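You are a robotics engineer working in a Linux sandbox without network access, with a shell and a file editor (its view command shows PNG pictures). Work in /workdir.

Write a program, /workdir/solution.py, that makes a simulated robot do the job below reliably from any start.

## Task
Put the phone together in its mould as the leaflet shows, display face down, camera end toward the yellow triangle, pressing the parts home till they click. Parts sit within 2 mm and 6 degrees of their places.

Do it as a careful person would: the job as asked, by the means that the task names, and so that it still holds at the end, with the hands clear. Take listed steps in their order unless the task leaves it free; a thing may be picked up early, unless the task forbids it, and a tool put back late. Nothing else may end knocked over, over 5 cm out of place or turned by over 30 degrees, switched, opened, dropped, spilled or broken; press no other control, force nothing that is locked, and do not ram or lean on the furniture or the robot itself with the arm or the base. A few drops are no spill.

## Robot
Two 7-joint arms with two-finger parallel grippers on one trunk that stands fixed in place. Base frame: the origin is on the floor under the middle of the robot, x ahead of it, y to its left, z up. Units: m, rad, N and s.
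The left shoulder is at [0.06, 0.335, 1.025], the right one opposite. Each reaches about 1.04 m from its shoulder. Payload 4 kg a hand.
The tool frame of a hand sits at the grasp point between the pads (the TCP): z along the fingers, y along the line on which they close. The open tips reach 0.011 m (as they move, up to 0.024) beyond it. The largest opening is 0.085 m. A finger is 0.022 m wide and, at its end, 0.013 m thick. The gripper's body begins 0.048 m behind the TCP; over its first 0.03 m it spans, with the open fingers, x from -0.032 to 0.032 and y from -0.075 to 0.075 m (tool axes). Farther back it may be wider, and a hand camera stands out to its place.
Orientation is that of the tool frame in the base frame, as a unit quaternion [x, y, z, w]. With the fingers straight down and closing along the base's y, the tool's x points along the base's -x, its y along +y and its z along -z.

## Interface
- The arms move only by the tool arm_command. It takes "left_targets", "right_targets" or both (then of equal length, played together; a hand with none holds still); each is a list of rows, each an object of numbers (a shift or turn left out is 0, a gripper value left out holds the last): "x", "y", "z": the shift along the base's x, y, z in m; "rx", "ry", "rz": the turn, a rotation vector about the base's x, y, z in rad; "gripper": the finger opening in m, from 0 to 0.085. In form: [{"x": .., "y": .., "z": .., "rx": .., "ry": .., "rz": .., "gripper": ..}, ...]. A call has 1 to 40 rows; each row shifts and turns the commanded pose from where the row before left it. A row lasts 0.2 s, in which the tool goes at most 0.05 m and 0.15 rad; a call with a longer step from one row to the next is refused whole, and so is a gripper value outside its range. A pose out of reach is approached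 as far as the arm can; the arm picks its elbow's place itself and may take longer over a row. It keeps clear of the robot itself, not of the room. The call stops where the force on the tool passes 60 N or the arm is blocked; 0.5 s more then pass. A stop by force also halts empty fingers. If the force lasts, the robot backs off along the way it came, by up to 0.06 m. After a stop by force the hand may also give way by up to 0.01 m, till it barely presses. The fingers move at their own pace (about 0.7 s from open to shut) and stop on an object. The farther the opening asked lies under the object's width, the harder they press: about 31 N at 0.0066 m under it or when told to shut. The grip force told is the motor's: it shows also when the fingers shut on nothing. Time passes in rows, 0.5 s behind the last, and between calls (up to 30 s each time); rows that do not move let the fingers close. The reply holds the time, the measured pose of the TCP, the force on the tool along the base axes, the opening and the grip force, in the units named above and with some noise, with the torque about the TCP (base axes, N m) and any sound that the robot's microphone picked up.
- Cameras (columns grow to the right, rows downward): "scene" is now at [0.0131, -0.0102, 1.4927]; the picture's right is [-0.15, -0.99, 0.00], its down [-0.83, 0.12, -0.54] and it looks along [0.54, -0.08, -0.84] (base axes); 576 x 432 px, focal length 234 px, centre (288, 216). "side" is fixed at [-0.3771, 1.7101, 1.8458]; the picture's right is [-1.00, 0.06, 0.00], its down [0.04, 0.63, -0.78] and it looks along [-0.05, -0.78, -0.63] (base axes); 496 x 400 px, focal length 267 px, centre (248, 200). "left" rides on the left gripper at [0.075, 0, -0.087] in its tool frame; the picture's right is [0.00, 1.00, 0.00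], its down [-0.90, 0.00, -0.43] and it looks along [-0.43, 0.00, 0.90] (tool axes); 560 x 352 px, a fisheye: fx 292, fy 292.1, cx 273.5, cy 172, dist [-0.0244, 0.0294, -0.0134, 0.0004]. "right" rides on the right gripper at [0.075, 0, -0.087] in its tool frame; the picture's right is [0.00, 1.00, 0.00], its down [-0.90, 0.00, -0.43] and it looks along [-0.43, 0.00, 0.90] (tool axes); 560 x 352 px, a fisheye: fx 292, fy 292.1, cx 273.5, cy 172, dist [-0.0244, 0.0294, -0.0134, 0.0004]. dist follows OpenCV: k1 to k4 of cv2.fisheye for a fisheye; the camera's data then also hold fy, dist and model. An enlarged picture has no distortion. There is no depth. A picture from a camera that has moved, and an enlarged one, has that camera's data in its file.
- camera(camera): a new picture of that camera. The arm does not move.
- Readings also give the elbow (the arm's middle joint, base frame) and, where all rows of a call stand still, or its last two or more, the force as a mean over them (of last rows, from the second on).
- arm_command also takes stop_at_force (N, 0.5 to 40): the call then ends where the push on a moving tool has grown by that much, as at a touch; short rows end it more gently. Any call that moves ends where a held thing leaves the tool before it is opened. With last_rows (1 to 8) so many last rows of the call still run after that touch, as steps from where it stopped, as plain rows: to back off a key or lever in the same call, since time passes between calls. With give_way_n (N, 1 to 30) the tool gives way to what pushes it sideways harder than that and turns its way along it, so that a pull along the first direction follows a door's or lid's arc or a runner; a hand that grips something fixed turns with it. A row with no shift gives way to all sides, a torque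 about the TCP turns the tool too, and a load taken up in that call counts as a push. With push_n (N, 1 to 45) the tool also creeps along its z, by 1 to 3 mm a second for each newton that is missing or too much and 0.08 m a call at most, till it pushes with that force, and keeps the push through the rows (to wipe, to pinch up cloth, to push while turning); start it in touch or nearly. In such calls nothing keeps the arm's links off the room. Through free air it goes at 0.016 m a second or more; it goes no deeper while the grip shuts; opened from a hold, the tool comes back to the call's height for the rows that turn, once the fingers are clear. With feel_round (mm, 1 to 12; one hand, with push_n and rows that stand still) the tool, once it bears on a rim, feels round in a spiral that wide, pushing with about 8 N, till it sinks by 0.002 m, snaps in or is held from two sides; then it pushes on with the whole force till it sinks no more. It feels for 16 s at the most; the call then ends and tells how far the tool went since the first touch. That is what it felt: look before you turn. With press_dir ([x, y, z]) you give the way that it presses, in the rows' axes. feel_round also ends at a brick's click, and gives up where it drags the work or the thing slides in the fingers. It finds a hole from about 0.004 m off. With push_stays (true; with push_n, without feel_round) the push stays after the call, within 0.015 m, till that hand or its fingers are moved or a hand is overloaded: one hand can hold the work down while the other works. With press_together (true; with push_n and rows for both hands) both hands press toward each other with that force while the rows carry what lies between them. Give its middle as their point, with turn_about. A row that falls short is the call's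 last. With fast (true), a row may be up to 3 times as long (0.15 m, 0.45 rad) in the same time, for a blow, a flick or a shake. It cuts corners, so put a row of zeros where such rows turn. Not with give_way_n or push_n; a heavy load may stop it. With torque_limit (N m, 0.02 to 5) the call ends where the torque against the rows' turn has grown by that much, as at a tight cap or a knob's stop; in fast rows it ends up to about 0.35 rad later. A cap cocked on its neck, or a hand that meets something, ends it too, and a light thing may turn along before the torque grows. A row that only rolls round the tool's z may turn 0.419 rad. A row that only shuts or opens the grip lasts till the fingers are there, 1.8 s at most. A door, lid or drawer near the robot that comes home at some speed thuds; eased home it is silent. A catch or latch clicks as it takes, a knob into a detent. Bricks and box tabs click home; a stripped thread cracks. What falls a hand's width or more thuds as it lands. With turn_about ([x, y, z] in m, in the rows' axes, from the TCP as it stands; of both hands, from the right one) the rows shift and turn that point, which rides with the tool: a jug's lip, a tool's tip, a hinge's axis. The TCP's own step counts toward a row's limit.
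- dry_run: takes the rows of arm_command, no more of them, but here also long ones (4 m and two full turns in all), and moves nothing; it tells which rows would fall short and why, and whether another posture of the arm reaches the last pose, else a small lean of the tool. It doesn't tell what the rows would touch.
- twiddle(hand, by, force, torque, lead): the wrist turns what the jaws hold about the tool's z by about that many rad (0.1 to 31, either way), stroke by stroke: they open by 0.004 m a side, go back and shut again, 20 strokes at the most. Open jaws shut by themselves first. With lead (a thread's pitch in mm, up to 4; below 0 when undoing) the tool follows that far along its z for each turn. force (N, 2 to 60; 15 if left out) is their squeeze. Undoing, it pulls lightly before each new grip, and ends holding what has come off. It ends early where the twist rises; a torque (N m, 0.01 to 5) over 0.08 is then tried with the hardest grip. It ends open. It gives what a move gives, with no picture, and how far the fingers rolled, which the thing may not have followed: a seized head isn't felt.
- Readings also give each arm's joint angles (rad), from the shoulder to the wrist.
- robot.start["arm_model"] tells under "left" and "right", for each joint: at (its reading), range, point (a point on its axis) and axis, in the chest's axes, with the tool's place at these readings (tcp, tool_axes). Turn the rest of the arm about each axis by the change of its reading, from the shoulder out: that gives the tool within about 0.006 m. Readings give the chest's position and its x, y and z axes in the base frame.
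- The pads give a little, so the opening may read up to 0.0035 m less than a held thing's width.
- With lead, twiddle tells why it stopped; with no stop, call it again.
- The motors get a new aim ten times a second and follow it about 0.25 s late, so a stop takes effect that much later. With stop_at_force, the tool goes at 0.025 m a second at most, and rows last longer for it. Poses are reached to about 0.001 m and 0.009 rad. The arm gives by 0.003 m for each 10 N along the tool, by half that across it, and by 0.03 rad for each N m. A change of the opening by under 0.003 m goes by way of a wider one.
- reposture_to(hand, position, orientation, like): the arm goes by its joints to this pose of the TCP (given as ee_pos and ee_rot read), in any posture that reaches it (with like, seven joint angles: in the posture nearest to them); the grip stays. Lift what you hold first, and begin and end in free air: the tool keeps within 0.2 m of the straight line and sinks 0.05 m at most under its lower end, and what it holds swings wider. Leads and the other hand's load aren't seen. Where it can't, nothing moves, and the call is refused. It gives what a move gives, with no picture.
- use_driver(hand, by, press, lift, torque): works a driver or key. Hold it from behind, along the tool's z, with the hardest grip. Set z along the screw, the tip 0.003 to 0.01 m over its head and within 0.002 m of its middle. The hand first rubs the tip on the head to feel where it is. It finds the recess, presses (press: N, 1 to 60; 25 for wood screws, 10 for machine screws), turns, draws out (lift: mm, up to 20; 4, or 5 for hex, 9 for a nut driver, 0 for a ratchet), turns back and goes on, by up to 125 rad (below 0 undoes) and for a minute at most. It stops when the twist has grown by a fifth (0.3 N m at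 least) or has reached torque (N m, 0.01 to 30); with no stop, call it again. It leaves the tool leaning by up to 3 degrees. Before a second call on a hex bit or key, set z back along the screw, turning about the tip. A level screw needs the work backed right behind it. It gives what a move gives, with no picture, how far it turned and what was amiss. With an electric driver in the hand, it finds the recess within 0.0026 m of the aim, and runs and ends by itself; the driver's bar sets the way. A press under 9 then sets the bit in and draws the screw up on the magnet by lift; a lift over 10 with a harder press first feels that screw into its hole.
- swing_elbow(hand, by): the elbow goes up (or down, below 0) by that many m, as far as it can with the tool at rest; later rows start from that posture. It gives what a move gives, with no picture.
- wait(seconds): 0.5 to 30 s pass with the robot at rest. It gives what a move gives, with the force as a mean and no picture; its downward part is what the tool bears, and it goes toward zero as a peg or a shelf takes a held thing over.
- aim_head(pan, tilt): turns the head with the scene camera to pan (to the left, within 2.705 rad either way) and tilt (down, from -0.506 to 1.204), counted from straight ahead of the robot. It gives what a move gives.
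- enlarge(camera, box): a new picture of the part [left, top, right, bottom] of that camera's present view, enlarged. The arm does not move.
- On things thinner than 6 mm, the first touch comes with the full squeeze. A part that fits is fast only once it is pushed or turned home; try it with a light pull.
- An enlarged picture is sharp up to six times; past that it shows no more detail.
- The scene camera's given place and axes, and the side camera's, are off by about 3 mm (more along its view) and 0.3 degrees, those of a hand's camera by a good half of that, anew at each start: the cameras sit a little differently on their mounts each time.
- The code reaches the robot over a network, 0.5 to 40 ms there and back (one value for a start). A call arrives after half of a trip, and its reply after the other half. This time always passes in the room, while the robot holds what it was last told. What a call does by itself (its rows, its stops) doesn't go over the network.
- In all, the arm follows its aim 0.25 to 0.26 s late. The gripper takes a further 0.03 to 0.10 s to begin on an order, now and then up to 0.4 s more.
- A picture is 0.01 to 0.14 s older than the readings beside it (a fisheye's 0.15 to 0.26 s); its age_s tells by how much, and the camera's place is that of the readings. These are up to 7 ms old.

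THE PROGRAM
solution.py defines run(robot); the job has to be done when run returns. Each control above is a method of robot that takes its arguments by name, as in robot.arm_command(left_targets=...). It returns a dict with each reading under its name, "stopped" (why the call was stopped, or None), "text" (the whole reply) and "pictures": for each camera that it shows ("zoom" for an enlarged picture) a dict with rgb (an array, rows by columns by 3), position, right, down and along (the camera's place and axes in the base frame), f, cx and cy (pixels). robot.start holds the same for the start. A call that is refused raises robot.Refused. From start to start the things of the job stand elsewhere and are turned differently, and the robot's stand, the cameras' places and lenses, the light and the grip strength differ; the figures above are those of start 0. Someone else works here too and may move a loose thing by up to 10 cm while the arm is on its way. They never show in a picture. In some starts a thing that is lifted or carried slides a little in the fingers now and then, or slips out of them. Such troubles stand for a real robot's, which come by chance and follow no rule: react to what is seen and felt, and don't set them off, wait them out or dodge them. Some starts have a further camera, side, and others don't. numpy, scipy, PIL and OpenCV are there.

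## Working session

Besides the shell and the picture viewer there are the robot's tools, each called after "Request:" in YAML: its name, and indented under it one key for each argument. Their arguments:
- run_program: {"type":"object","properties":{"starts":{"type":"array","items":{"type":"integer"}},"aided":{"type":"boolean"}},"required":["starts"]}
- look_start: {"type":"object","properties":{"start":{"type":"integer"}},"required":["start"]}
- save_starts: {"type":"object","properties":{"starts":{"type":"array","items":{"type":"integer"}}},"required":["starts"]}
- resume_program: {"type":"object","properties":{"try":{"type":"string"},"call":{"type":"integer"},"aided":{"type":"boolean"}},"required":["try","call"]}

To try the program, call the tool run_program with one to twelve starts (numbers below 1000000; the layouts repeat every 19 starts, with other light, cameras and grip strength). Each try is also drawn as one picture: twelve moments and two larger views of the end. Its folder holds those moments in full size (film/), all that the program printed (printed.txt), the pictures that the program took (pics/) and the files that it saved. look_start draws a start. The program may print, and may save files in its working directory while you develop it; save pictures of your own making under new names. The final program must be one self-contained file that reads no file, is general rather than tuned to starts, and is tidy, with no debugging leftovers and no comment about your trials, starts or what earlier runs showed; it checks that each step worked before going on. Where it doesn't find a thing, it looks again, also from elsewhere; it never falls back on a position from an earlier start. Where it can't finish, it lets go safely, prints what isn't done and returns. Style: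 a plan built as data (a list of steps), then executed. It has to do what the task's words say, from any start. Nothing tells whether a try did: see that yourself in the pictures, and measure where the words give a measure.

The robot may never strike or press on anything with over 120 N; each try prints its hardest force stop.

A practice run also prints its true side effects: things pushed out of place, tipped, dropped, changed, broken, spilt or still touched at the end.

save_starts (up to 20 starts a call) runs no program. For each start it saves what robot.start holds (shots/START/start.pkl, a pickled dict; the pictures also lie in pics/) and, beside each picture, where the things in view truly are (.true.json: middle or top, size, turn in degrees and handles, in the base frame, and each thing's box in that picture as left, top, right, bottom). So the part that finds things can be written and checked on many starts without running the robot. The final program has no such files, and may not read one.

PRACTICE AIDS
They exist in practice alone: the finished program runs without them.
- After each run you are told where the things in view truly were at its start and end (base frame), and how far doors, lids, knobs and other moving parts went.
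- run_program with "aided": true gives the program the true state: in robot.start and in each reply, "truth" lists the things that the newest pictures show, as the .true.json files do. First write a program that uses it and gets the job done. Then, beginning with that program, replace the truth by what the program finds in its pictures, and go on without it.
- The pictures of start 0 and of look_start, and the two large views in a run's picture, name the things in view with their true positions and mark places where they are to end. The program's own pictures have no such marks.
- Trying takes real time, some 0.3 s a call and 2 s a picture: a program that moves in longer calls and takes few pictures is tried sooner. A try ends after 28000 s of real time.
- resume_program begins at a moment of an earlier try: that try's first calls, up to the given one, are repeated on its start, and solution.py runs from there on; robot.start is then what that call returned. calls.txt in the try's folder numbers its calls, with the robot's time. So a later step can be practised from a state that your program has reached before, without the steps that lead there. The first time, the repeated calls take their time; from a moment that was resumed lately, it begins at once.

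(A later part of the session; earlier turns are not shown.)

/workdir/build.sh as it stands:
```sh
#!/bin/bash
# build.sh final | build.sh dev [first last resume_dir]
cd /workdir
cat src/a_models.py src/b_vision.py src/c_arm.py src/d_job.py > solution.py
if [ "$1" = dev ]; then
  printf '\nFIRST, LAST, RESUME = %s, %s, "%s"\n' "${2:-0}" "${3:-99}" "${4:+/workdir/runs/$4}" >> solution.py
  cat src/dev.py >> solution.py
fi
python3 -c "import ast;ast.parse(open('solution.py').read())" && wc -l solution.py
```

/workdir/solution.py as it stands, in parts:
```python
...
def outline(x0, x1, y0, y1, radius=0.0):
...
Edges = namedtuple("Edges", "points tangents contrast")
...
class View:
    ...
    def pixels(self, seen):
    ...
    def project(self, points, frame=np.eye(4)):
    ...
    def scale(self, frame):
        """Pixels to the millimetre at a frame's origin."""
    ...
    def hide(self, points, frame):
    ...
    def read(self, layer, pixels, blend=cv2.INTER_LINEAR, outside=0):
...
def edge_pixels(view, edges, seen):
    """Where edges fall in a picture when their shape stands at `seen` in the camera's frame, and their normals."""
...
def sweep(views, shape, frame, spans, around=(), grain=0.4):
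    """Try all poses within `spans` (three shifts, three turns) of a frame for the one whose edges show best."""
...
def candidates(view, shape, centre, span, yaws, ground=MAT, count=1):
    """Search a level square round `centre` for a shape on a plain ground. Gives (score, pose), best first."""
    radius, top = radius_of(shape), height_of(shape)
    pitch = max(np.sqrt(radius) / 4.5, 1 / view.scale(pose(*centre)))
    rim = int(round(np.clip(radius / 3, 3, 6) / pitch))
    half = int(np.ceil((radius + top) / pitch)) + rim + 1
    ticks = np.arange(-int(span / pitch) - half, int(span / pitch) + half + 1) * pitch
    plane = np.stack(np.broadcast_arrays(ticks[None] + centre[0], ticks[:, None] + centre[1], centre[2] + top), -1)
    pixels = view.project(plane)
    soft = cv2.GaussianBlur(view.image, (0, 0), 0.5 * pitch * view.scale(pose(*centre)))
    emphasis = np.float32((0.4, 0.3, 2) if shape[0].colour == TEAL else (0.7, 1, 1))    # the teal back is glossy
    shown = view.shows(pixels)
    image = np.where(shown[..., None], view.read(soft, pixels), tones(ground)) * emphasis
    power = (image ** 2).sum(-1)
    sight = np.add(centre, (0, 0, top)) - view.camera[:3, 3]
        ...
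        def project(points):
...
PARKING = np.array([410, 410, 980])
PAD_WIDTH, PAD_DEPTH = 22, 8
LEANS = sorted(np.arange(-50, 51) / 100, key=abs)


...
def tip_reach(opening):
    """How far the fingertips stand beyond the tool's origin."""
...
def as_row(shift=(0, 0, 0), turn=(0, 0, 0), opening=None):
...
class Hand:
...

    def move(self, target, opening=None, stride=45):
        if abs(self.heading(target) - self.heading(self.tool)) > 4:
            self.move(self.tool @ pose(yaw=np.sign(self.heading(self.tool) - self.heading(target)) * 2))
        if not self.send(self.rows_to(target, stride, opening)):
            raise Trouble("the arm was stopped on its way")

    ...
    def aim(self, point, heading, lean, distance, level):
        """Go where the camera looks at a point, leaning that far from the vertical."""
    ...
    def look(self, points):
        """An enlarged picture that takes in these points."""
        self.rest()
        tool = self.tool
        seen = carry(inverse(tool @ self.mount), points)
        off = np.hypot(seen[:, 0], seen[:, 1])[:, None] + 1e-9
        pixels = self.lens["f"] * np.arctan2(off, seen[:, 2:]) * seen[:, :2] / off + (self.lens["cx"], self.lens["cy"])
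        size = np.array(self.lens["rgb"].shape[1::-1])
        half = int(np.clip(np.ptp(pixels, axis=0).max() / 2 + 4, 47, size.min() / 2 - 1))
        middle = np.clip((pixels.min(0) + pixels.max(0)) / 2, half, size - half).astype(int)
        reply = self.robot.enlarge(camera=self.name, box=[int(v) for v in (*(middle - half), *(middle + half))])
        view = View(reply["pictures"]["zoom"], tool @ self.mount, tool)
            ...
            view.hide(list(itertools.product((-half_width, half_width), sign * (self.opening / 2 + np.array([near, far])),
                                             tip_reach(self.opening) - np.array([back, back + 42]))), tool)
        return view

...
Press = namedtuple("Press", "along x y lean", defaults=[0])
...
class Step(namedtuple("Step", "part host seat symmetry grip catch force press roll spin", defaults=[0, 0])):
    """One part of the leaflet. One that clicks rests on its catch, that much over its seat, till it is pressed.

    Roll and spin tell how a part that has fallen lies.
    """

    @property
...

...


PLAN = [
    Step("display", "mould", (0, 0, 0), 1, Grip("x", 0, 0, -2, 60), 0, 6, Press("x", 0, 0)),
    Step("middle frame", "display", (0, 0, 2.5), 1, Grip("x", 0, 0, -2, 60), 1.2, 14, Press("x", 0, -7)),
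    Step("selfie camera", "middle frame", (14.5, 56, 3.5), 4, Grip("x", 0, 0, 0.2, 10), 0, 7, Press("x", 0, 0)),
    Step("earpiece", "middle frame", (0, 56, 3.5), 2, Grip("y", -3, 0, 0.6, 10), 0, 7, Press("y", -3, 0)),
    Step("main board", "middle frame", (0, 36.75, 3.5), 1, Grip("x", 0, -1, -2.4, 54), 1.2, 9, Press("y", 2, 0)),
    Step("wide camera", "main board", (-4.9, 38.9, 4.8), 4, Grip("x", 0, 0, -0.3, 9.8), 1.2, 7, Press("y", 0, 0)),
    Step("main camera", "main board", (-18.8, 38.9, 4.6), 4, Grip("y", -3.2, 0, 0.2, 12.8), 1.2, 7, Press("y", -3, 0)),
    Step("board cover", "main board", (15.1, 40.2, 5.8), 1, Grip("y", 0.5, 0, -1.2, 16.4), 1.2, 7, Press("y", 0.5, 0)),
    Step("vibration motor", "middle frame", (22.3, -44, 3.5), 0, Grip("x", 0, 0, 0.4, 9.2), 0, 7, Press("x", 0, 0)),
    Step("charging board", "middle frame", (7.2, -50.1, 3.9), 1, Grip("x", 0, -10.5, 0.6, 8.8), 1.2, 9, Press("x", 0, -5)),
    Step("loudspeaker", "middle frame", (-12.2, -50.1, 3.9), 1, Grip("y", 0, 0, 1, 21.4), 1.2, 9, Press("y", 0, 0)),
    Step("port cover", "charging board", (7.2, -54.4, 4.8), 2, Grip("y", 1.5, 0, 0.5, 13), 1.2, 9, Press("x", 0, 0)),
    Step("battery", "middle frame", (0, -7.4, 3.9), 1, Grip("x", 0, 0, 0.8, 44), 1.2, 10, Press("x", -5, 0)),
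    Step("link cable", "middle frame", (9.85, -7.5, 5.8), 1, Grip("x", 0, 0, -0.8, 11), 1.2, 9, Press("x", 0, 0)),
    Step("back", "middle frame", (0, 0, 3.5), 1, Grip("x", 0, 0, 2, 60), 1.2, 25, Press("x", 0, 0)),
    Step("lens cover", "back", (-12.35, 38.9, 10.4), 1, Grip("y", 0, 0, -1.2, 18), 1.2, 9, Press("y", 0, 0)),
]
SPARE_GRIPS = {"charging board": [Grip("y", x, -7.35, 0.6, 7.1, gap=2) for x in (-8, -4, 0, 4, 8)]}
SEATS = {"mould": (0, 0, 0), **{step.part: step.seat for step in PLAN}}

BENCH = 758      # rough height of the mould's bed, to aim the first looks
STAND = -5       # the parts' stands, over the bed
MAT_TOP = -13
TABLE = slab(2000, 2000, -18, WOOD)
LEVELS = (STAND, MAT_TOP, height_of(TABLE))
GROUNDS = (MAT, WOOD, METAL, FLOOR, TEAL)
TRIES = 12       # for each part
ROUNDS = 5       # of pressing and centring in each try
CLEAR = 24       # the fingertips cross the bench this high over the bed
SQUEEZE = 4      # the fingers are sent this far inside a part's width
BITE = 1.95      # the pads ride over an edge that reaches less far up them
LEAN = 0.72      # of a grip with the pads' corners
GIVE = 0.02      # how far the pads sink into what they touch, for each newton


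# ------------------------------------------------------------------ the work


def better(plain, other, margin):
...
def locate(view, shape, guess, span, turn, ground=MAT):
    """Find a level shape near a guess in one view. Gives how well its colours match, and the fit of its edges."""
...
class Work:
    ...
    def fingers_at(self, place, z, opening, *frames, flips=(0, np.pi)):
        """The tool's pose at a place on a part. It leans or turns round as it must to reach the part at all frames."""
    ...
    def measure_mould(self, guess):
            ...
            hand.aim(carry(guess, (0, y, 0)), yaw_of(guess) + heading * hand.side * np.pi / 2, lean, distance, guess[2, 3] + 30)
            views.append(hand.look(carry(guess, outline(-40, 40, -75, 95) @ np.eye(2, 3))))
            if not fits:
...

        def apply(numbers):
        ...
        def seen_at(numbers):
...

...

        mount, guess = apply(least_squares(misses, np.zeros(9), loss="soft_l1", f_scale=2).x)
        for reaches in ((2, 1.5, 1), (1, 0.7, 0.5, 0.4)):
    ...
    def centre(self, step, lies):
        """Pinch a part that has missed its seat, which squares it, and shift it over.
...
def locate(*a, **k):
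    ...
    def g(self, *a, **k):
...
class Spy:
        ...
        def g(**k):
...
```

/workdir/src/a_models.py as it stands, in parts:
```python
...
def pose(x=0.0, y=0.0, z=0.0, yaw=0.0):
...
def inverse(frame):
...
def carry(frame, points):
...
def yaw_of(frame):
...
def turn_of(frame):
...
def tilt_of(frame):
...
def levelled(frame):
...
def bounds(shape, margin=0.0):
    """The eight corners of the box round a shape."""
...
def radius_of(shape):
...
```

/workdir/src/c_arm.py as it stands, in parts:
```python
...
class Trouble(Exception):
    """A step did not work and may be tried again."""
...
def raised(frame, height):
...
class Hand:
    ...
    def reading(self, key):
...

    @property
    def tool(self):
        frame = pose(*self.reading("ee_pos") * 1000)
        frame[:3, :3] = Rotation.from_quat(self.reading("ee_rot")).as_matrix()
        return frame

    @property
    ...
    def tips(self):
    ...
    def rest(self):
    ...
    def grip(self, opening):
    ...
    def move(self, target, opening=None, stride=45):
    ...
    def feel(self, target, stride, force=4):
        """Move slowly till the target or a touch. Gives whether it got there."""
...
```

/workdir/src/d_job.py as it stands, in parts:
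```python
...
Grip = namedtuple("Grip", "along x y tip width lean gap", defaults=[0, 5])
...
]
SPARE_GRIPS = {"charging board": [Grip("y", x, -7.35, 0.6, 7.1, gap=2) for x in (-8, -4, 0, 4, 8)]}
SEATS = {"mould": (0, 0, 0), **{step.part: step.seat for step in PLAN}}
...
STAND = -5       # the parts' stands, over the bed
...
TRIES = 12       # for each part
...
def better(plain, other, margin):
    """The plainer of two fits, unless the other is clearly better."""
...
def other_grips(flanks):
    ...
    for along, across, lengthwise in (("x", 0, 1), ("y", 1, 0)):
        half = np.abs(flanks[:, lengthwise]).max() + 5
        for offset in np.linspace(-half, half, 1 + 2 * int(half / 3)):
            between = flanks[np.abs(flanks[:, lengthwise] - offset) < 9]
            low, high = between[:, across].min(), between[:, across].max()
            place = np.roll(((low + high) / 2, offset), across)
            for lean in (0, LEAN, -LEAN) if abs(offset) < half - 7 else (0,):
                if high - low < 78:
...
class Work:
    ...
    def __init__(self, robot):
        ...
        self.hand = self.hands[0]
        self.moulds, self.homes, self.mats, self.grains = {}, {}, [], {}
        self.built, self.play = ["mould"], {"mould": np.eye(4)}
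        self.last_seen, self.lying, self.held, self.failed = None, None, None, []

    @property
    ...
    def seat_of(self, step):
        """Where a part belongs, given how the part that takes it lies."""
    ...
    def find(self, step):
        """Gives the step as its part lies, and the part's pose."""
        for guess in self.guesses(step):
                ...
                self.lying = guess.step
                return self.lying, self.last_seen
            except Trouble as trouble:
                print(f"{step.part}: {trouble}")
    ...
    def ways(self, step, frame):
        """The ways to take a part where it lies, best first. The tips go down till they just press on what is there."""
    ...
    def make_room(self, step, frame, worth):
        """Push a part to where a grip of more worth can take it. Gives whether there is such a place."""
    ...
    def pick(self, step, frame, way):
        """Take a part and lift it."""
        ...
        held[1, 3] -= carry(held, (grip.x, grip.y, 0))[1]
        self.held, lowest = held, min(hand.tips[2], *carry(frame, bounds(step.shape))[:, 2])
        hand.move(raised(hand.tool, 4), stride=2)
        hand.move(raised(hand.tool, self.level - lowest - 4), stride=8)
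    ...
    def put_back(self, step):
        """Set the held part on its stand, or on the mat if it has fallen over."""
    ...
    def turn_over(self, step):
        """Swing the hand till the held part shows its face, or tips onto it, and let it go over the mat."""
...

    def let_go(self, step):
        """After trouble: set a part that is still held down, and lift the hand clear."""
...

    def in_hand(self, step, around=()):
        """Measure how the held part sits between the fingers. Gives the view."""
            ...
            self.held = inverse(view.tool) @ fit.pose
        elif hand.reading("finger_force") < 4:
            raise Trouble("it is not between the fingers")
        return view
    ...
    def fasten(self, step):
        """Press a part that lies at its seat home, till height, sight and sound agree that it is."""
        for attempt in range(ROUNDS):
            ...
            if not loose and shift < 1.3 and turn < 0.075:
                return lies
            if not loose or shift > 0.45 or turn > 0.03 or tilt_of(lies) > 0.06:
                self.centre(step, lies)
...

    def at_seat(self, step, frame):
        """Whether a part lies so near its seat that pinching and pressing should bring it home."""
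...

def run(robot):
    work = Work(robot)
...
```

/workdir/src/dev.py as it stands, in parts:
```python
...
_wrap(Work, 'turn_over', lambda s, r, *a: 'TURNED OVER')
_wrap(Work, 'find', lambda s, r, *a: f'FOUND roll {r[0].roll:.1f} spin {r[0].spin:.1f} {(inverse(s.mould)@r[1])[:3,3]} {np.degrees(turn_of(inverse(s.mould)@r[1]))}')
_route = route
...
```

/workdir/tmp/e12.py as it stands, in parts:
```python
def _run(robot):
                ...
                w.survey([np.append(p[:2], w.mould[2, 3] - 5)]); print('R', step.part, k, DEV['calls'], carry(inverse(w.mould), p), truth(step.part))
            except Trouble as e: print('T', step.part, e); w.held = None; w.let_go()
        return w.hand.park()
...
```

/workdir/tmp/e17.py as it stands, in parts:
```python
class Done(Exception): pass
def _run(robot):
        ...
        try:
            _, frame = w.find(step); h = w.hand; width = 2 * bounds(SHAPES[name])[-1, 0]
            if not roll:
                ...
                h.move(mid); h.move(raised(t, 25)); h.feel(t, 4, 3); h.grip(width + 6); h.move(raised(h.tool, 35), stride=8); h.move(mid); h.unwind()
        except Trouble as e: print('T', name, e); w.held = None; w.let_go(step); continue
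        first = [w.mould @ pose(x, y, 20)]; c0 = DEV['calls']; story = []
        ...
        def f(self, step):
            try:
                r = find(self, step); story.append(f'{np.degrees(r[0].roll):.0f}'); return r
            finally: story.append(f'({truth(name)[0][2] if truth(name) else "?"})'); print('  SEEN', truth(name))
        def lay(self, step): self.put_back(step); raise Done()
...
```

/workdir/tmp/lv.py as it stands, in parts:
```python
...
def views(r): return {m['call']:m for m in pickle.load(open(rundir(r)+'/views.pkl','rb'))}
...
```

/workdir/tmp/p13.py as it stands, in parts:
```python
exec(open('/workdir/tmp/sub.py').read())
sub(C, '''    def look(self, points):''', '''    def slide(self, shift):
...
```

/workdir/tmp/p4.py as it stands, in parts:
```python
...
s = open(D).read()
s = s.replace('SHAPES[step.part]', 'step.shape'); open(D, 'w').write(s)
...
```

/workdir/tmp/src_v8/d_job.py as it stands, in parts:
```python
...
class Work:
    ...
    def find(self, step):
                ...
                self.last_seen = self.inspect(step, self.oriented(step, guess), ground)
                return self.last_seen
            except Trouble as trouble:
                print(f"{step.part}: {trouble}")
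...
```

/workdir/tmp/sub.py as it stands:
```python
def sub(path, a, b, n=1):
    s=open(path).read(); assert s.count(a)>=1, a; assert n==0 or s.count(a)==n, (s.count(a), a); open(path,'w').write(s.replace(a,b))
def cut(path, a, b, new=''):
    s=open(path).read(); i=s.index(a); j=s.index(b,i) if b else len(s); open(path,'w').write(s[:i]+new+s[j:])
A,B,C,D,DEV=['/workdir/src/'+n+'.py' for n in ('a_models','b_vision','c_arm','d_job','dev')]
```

```bash
cd /workdir; cp -r src tmp/src_v10; cat > tmp/p51.py <<'EOF'
import sys; sys.path.insert(0, '/workdir/tmp')
from sub import *
sub(D, 'Grip("y", x, -7.35, 0.6, 7.1, gap=2)', 'Grip("y", x, -7.8, 0.6, 7.1, gap=2)')
sub(D, '''        half = np.abs(flanks[:, lengthwise]).max() + 5
        for offset in np.linspace(-half, half, 1 + 2 * int(half / 3)):
''', '''        first, last = flanks[:, lengthwise].min() - 5, flanks[:, lengthwise].max() + 5
        for offset in np.linspace(first, last, 1 + 2 * int((last - first) / 6)):
''')
sub(D, 'if abs(offset) < half - 7 else (0,):', 'if first + 7 < offset < last - 7 else (0,):')
cut(D, '    def let_go(self, step):', '    def in_hand(', '''    def put_down(self, step):
        """Set the held part on whatever is below it."""
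        self.hand.feel(raised(self.hand.tool, -45), 3, 2.5)
        self.hand.grip(max(self.hand.opening, step.grip.width) + 4)

    def let_go(self):
        """After trouble: set a part that is still held down, and lift the hand clear."""
        hand = self.hand
        for set_down in (self.put_back, self.put_down):
            hand.rest()
            if self.held is not None:
                self.last_seen = hand.tool @ self.held
                if hand.holds:
                    with suppress(Trouble):
                        set_down(self.taken)
        self.held = None
        hand.move(raised(hand.tool, max(self.level - hand.tips[2], 5)), stride=8)

''')
sub(D, '''        elif hand.reading("finger_force") < 4:
''', '''        elif not hand.holds:
''')
sub(C, '''    @property
    def rubs(self):''', '''    @property
    def holds(self):
        return self.reading("finger_force") > 4 and self.opening > 3

    @property
    def rubs(self):''')
sub(D, '''        self.held, lowest = held, min(hand.tips[2], *carry(frame, bounds(step.shape))[:, 2])
''', '''        self.taken, self.held = step, held
        lowest = min(hand.tips[2], *carry(frame, bounds(step.shape))[:, 2])
''')
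cut(D, '    def at_seat(self, step, frame):', 'def run(robot):', '''    # one step of the plan

    def at_seat(self, step, frame):
        """Whether a part lies so near its seat that pinching and pressing should bring it home."""
        lies = inverse(self.seat_of(step)) @ frame
        askew = abs(yaw_of(lies)) * radius_of(step.shape) * bool(step.symmetry)
        return np.hypot(*lies[:2, 3]) < 3 and lies[2, 3] < 3 and askew < 2

    def bring(self, step, frame):
        """Lay a part on its seat or, if it lies badly, make it lie better. Gives whether it is at its seat."""
        self.hand.clicks = self.hand.pops = 0
        lying, way = self.lying, self.ways(self.lying, frame)[0]
        if way.worth < 0.3 and self.make_room(lying, frame, way.worth):
            return False
        self.pick(lying._replace(grip=way.grip), frame, way)
        if way.grip is not lying.grip:
            self.put_back(self.taken)
            return False
        if lying.roll:
            self.turn_over(lying)
            self.lying = step
            return False
        self.lay(step)
        return True

    def install(self, step):
        """Find a part, bring it to its seat and press it home. After any trouble, look anew where it lies."""
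        self.last_seen, self.lying, self.failed, stuck = None, step, [], False
        for hand in self.hands:
            hand.clicks = hand.pops = 0
        for attempt in range(TRIES):
            frame = self.find(step)
            lies = inverse(self.mould) @ frame
            if step.part not in self.homes or not attempt and abs(lies[2, 3] - STAND) < 1 and tilt_of(lies) < 0.05:
                self.homes[step.part] = levelled(lies)
            try:
                if stuck or self.lying.roll or not self.at_seat(step, frame):
                    stuck = False
                    if not self.bring(step, frame):
                        continue
                stuck = True
                seated = self.seat_of(step) @ self.fasten(step)
            except Trouble as trouble:
                print(f"{step.part}: {trouble}")
                self.let_go()
            else:
                self.play[step.part] = inverse(self.mould) @ seated @ inverse(pose(*step.seat))
                self.built.append(step.part)
                return
        raise Trouble(f"the {step.part} could not be put in")


''')
sub(D, '''                return lies
            if not loose or shift''', '''                return pose(*lies[:2, 3], 0, yaw_of(lies))
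            if not loose or shift''')
sub(D, '''        """Press a part that lies at its seat home, till height, sight and sound agree that it is."""''',
 '''        """Press a part home till height, sight and sound agree that it is. Gives its play at the seat."""''')
sub(D, '''        """Gives the step as its part lies, and the part's pose."""''', '''        """Look for a part till it is found. Notes on which side it lies and gives its pose."""''')
sub(D, '''                return self.lying, self.last_seen
''', '''                return self.last_seen
''')
sub(D, '''        self.moulds, self.homes, self.mats, self.grains = {}, {}, [], {}
        self.built, self.play = ["mould"], {"mould": np.eye(4)}
        self.last_seen, self.lying, self.held, self.failed = None, None, None, []
''', '''        self.moulds, self.grains = {}, {}        # for each hand: the mould's pose, and the way that the kit points
        self.homes, self.mats = {}, []           # where the parts wait, in the mould's frame
        self.built = ["mould"]
        self.play = {"mould": np.eye(4)}         # how far each part that is in lies off its place
        self.last_seen = self.lying = None       # where the present part is, and on which side
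        self.taken = self.held = None            # the step with the grip in use, and the part's pose in the hand
        self.failed = []                         # the tool's poses at grips that did not hold
''')
sub(DEV, '''f'FOUND roll {r[0].roll:.1f} spin {r[0].spin:.1f} {(inverse(s.mould)@r[1])[:3,3]} {np.degrees(turn_of(inverse(s.mould)@r[1]))}')''',
 '''f'FOUND roll {s.lying.roll:.1f} spin {s.lying.spin:.1f} {(inverse(s.mould)@r)[:3,3]} {np.degrees(turn_of(inverse(s.mould)@r))}')''')
sub('/workdir/tmp/e17.py', 'w.let_go(step)', 'w.let_go()'); sub('/workdir/tmp/e17.py', '_, frame = w.find(step)', 'frame = w.find(step)')
sub('/workdir/tmp/e17.py', 'np.degrees(r[0].roll)', 'np.degrees(self.lying.roll)')
EOF
python3 tmp/p51.py && ./build.sh final && awk 'length>120{print FILENAME": "FNR": "$0}' src/[a-d]_*.py
```

```text
1534 solution.py
src/b_vision.py: 127:     seeing = [(view, Edges(*(column[::thinning] for column in e))) for view, e in zip(views, edges) if len(e.points) >= 12]
src/b_vision.py: 140:             steps = view.steps(pixels, edge_pixels(view, sample, seen)[1], sample.contrast, 0.75 * grain * view.scale(frame))
src/b_vision.py: 231:         mask = cv2.dilate((faces[::2, ::2] > 0).astype(np.float32), cv2.getStructuringElement(cv2.MORPH_ELLIPSE, (2 * rim + 1,) * 2))
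src/b_vision.py: 243:         found.append((float(best[row, column]), pose(*plane[row + half, column + half, :2], centre[2], best_yaw[row, column])))
src/c_arm.py: 132:         count = int(min(40, np.ceil(max(np.linalg.norm(shift) / stride, (abs(swing) + np.linalg.norm(lean)) / 0.14, 1))))
src/c_arm.py: 133:         return [as_row(shift / count, carry(pose(yaw=swing * (k + 0.5) / count - swing), lean / count) + (0, 0, swing / count),
src/c_arm.py: 224:         for sign, (half_width, near, far, back) in itertools.product((-1, 1), ((11, 0, 8, 0), (12, 0, 18, 8), (20, 14, 60, 16))):
src/c_arm.py: 225:             view.hide(list(itertools.product((-half_width, half_width), sign * (self.opening / 2 + np.array([near, far])),
src/d_job.py: 45:     Step("charging board", "middle frame", (7.2, -50.1, 3.9), 1, Grip("x", 0, -10.5, 0.6, 8.8), 1.2, 9, Press("x", 0, -5)),
src/d_job.py: 295:         for heading, lean, y, distance in ((0, 0.45, 0, 215), (0, 0.8, 10, 215), (0, 0.55, 50, 150), (1, 0.55, 50, 150), (1, 0.75, -30, 215),
src/d_job.py: 297:             hand.aim(carry(guess, (0, y, 0)), yaw_of(guess) + heading * hand.side * np.pi / 2, lean, distance, guess[2, 3] + 30)
src/d_job.py: 313:             return np.concatenate([(view.pixels(carry(seen, corners)) - view.project(corners, fit.pose)).ravel() * fit.support
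src/d_job.py: 388:         """Look at a part from the side and from just above it. Gives the views and the level pose that they agree on."""
src/d_job.py: 399:             score, fit = max((locate(views[-1], shape, guess @ pose(yaw=turn), 18, 0.15, ground) for turn in turns), key=merit)
src/d_job.py: 690:         frame = sweep(views, shape, frame, (0.8, 0.8, 0.8, 0.7, 0.7, 0.7 * turn) if loose else (3, 3, 0, 0, 0, 2.1 * turn), around)
src/d_job.py: 707:         target = self.fingers_at(grip, lies[2, 3] + grip.tip, grip.width, seat @ pose(*aim * across + lies[:3, 3] * along))
```

```bash
cd /workdir; cat > tmp/p52.py <<'EOF'
import sys; sys.path.insert(0, '/workdir/tmp')
from sub import *
sub(B, '''    seeing = [(view, Edges(*(column[::thinning] for column in e))) for view, e in zip(views, edges) if len(e.points) >= 12]
''', '''    seeing = [(view, Edges(*(column[::thinning] for column in e)))
              for view, e in zip(views, edges) if len(e.points) >= 12]
''')
sub(B, '''            steps = view.steps(pixels, edge_pixels(view, sample, seen)[1], sample.contrast, 0.75 * grain * view.scale(frame))
''', '''            normals = edge_pixels(view, sample, seen)[1]
            steps = view.steps(pixels, normals, sample.contrast, 0.75 * grain * view.scale(frame))
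''')
sub(B, '''        mask = cv2.dilate((faces[::2, ::2] > 0).astype(np.float32), cv2.getStructuringElement(cv2.MORPH_ELLIPSE, (2 * rim + 1,) * 2))
''', '''        mask = cv2.dilate((faces[::2, ::2] > 0).astype(np.float32), border)
''')
sub(B, '''    half = int(np.ceil((radius + top) / pitch)) + rim + 1
''', '''    border = cv2.getStructuringElement(cv2.MORPH_ELLIPSE, (2 * rim + 1,) * 2)
    half = int(np.ceil((radius + top) / pitch)) + rim + 1
''')
sub(B, '''        found.append((float(best[row, column]), pose(*plane[row + half, column + half, :2], centre[2], best_yaw[row, column])))
''', '''        place = pose(*plane[row + half, column + half, :2], centre[2], best_yaw[row, column])
        found.append((float(best[row, column]), place))
''')
cut(C, '        count = int(min(40, np.ceil(max(', '    def move(self', '''        steps = max(np.linalg.norm(shift) / stride, (abs(swing) + np.linalg.norm(lean)) / 0.14, 1)
        count = int(min(40, np.ceil(steps)))
        leans = [carry(pose(yaw=swing * (k + 0.5) / count - swing), lean / count) for k in range(count)]
        return [as_row(shift / count, turn + (0, 0, swing / count), opening) for turn in leans]

''')
cut(C, '        for sign, (half_width, near, far, back) in', '        return view', '''        for sign, (half_width, gaps, back) in itertools.product((-1, 1), FINGER):
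            view.hide(list(itertools.product((-half_width, half_width), sign * np.add(gaps, self.opening / 2),
                                             tip_reach(self.opening) - np.array([back, back + 42]))), tool)
''')
sub(C, '''PAD_WIDTH, PAD_DEPTH = 22, 8
''', '''PAD_WIDTH, PAD_DEPTH = 22, 8
FINGER = ((11, (0, 8), 0), (12, (0, 18), 8), (20, (14, 60), 16))    # half width, span from the pad's face, from the tip
''')
cut(D, 'PLAN = [', 'SPARE_GRIPS', '''PLAN = [
    Step("display", "mould", seat=(0, 0, 0), symmetry=1,
         grip=Grip("x", 0, 0, -2, 60), catch=0, force=6, press=Press("x", 0, 0)),
    Step("middle frame", "display", seat=(0, 0, 2.5), symmetry=1,
         grip=Grip("x", 0, 0, -2, 60), catch=1.2, force=14, press=Press("x", 0, -7)),
    Step("selfie camera", "middle frame", seat=(14.5, 56, 3.5), symmetry=4,
         grip=Grip("x", 0, 0, 0.2, 10), catch=0, force=7, press=Press("x", 0, 0)),
    Step("earpiece", "middle frame", seat=(0, 56, 3.5), symmetry=2,
         grip=Grip("y", -3, 0, 0.6, 10), catch=0, force=7, press=Press("y", -3, 0)),
    Step("main board", "middle frame", seat=(0, 36.75, 3.5), symmetry=1,
         grip=Grip("x", 0, -1, -2.4, 54), catch=1.2, force=9, press=Press("y", 2, 0)),
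    Step("wide camera", "main board", seat=(-4.9, 38.9, 4.8), symmetry=4,
         grip=Grip("x", 0, 0, -0.3, 9.8), catch=1.2, force=7, press=Press("y", 0, 0)),
    Step("main camera", "main board", seat=(-18.8, 38.9, 4.6), symmetry=4,
         grip=Grip("y", -3.2, 0, 0.2, 12.8), catch=1.2, force=7, press=Press("y", -3, 0)),
    Step("board cover", "main board", seat=(15.1, 40.2, 5.8), symmetry=1,
         grip=Grip("y", 0.5, 0, -1.2, 16.4), catch=1.2, force=7, press=Press("y", 0.5, 0)),
    Step("vibration motor", "middle frame", seat=(22.3, -44, 3.5), symmetry=0,
         grip=Grip("x", 0, 0, 0.4, 9.2), catch=0, force=7, press=Press("x", 0, 0)),
    Step("charging board", "middle frame", seat=(7.2, -50.1, 3.9), symmetry=1,
         grip=Grip("x", 0, -10.5, 0.6, 8.8), catch=1.2, force=9, press=Press("x", 0, -5)),
    Step("loudspeaker", "middle frame", seat=(-12.2, -50.1, 3.9), symmetry=1,
         grip=Grip("y", 0, 0, 1, 21.4), catch=1.2, force=9, press=Press("y", 0, 0)),
    Step("port cover", "charging board", seat=(7.2, -54.4, 4.8), symmetry=2,
         grip=Grip("y", 1.5, 0, 0.5, 13), catch=1.2, force=9, press=Press("x", 0, 0)),
    Step("battery", "middle frame", seat=(0, -7.4, 3.9), symmetry=1,
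         grip=Grip("x", 0, 0, 0.8, 44), catch=1.2, force=10, press=Press("x", -5, 0)),
    Step("link cable", "middle frame", seat=(9.85, -7.5, 5.8), symmetry=1,
         grip=Grip("x", 0, 0, -0.8, 11), catch=1.2, force=9, press=Press("x", 0, 0)),
    Step("back", "middle frame", seat=(0, 0, 3.5), symmetry=1,
         grip=Grip("x", 0, 0, 2, 60), catch=1.2, force=25, press=Press("x", 0, 0)),
    Step("lens cover", "back", seat=(-12.35, 38.9, 10.4), symmetry=1,
         grip=Grip("y", 0, 0, -1.2, 18), catch=1.2, force=9, press=Press("y", 0, 0)),
]
''')
sub(D, '''    """One part of the leaflet. One that clicks rests on its catch, that much over its seat, till it is pressed.

    Roll and spin tell how a part that has fallen lies.
    """
''', '''    """One part of the leaflet, which goes onto its host at a seat given in the mould's frame.

    Symmetry counts the turns at which it looks the same, 0 if it is round. One that clicks rests on its catch,
    that much over its seat, till it is pressed with the force. Roll and spin tell how a part that has fallen lies.
    """
''')
cut(D, '        for heading, lean, y, distance in ((0, 0.45', '            views.append(hand.look(carry(guess, outline(-40', '''        for quarters, lean, y, distance in MOULD_LOOKS:
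            heading = yaw_of(guess) + quarters * hand.side * np.pi / 2
            hand.aim(carry(guess, (0, y, 0)), heading, lean, distance, guess[2, 3] + 30)
''')
sub(D, '''GIVE = 0.02      # how far the pads sink into what they touch, for each newton
''', '''GIVE = 0.02      # how far the pads sink into what they touch, for each newton

# The looks at the mould: quarter turns round it, lean from the vertical, aim along its y, and distance.
MOULD_LOOKS = ((0, 0.45, 0, 215), (0, 0.8, 10, 215), (0, 0.55, 50, 150), (1, 0.55, 50, 150),
               (1, 0.75, -30, 215), (1, 0.3, 0, 260), (1.6, 0.55, 0, 180))
''')
cut(D, '            return np.concatenate([(view.pixels(carry(seen, corners))', '        mount, guess = apply(least', '''            gaps = [(view.pixels(carry(seen, corners)) - view.project(corners, fit.pose)).ravel() * fit.support
                    for view, fit, seen in zip(views, fits, seen_at(numbers))]
            return np.concatenate(gaps + [numbers[:6]])

''')
sub(D, '''"""Look at a part from the side and from just above it. Gives the views and the level pose that they agree on."""''',
 '''"""Look at a part from the side and from above. Gives the views, the level pose that they show and their gap."""''')
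sub(D, '''            score, fit = max((locate(views[-1], shape, guess @ pose(yaw=turn), 18, 0.15, ground) for turn in turns), key=merit)
''', '''            located = [locate(views[-1], shape, guess @ pose(yaw=turn), 18, 0.15, ground) for turn in turns]
            score, fit = max(located, key=merit)
''')
sub(D, '''        frame = sweep(views, shape, frame, (0.8, 0.8, 0.8, 0.7, 0.7, 0.7 * turn) if loose else (3, 3, 0, 0, 0, 2.1 * turn), around)
''', '''        spans = (0.8, 0.8, 0.8, 0.7, 0.7, 0.7 * turn) if loose else (3, 3, 0, 0, 0, 2.1 * turn)
        frame = sweep(views, shape, frame, spans, around)
''')
sub(D, '''        target = self.fingers_at(grip, lies[2, 3] + grip.tip, grip.width, seat @ pose(*aim * across + lies[:3, 3] * along))
''', '''        pinch = seat @ pose(*aim * across + lies[:3, 3] * along)
        target = self.fingers_at(grip, lies[2, 3] + grip.tip, grip.width, pinch)
''')
EOF
python3 tmp/p52.py && ./build.sh final && awk 'length>120{print FILENAME": "FNR": "$0}' src/[a-d]_*.py
cat > tmp/lint.py <<'EOF'
import ast, re, collections, builtins
s = open('/workdir/solution.py').read(); t = ast.parse(s)
loads = collections.Counter(n.id for n in ast.walk(t) if isinstance(n, ast.Name) and isinstance(n.ctx, ast.Load))
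attrs = collections.Counter(n.attr for n in ast.walk(t) if isinstance(n, ast.Attribute) and isinstance(n.ctx, ast.Load))
top = set()
for n in t.body:
    if isinstance(n, (ast.FunctionDef, ast.ClassDef)): top.add(n.name)
    elif isinstance(n, ast.Assign): top |= {x.id for tg in n.targets for x in ast.walk(tg) if isinstance(x, ast.Name)}
    elif isinstance(n, (ast.Import, ast.ImportFrom)): top |= {(a.asname or a.name) for a in n.names}
print('unused top', [n for n in top if not loads[n]])
for c in t.body:
    if isinstance(c, ast.ClassDef):
        print(c.name, 'unused methods', [m.name for m in c.body if isinstance(m, ast.FunctionDef) and not attrs[m.name] and not m.name.startswith('__')])
print('unread attrs', {n.attr for n in ast.walk(t) if isinstance(n, ast.Attribute) and isinstance(n.ctx, ast.Store)} - set(attrs))
fs = [f for f in t.body if isinstance(f, ast.FunctionDef)] + [m for c in t.body if isinstance(c, ast.ClassDef) for m in c.body if isinstance(m, ast.FunctionDef)]
for f in fs:
    st = {n.id for n in ast.walk(f) if isinstance(n, ast.Name) and isinstance(n.ctx, ast.Store)} | {a.arg for a in ast.walk(f) if isinstance(a, ast.arg)} | {g.name for g in ast.walk(f) if isinstance(g, ast.FunctionDef) and g is not f} | {h.name for h in ast.walk(f) if isinstance(h, ast.ExceptHandler)}
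    ld = {n.id for n in ast.walk(f) if isinstance(n, ast.Name) and isinstance(n.ctx, ast.Load)}
    if st - ld - {'_', 'self', None}: print(f.name, 'unused', st - ld - {'_', 'self', None})
    if ld - st - top - set(dir(builtins)): print(f.name, 'UNDEFINED', ld - st - top - set(dir(builtins)))
EOF
python3 tmp/lint.py; python3 -c "
import solution as s; print(len(s.PLAN))"; timeout 300 python3 tmp/t23.py 2>&1 | tail -20
```

```text
1565 solution.py
unused top []
View unused methods []
Trouble unused methods []
Hand unused methods []
Step unused methods []
Work unused methods []
unread attrs set()
16
display 0 [-300.    0.  -18.] 0.2s
     3.2 b2.0 x [ 0  0 -2 60  0  5] hd 6 tilt 0.00 True
     2.0 b2.0 x [-0.  0. -2. 60.  0.  5.] hd 6 tilt 0.00 False
     2.0 b2.0 x [-0. -3. -2. 60.  0.  5.] hd 6 tilt 0.00 False
display 0 [-206.37  -28.4    -5.  ] 0.1s
     4.2 b4.0 x [ 0  0 -2 60  0  5] hd -3 tilt 0.00 True
     3.0 b4.0 x [ 0.  0. -2. 60.  0.  5.] hd -3 tilt 0.00 False
     3.0 b4.0 x [ 0. -3. -2. 60.  0.  5.] hd -3 tilt 0.00 False
charging board 0 [102.67  94.98  -5.  ] 0.0s
     4.0 b3.0 x [  0.  -10.5   0.6   8.8   0.    5. ] hd -3 tilt 0.00 True
     3.0 b3.8 y [ 0.   -0.08 -2.   21.65  0.    5.  ] hd -93 tilt 0.00 False
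     2.9 b3.8 y [-3.35 -0.08 -2.   21.65  0.    5.  ] hd -93 tilt 0.00 False
link cable 0 [-107.03  149.7    -5.  ] 0.1s
     4.2 b4.2 x [ 0.   0.  -0.8 11.   0.   5. ] hd -3 tilt 0.00 True
     3.0 b5.4 y [-0.    0.05 -2.   75.1   0.    5.  ] hd 87 tilt 0.00 False
     2.9 b5.4 y [-3.5   0.05 -2.   75.1   0.    5.  ] hd 87 tilt 0.00 False
lens cover 0 [222.26 154.34  -5.  ] 0.0s
     4.2 b3.6 y [ 0.   0.  -1.2 18.   0.   5. ] hd -93 tilt 0.00 True
     3.0 b4.4 x [ 0.  0. -2. 31.  0.  5.] hd -3 tilt 0.00 False
     3.0 b4.4 y [ 0.  0. -2. 18.  0.  5.] hd -93 tilt 0.00 False
```

```bash
cd /workdir; ./build.sh dev; cp -r src tmp/src_v11
```

```text
1711 solution.py
```

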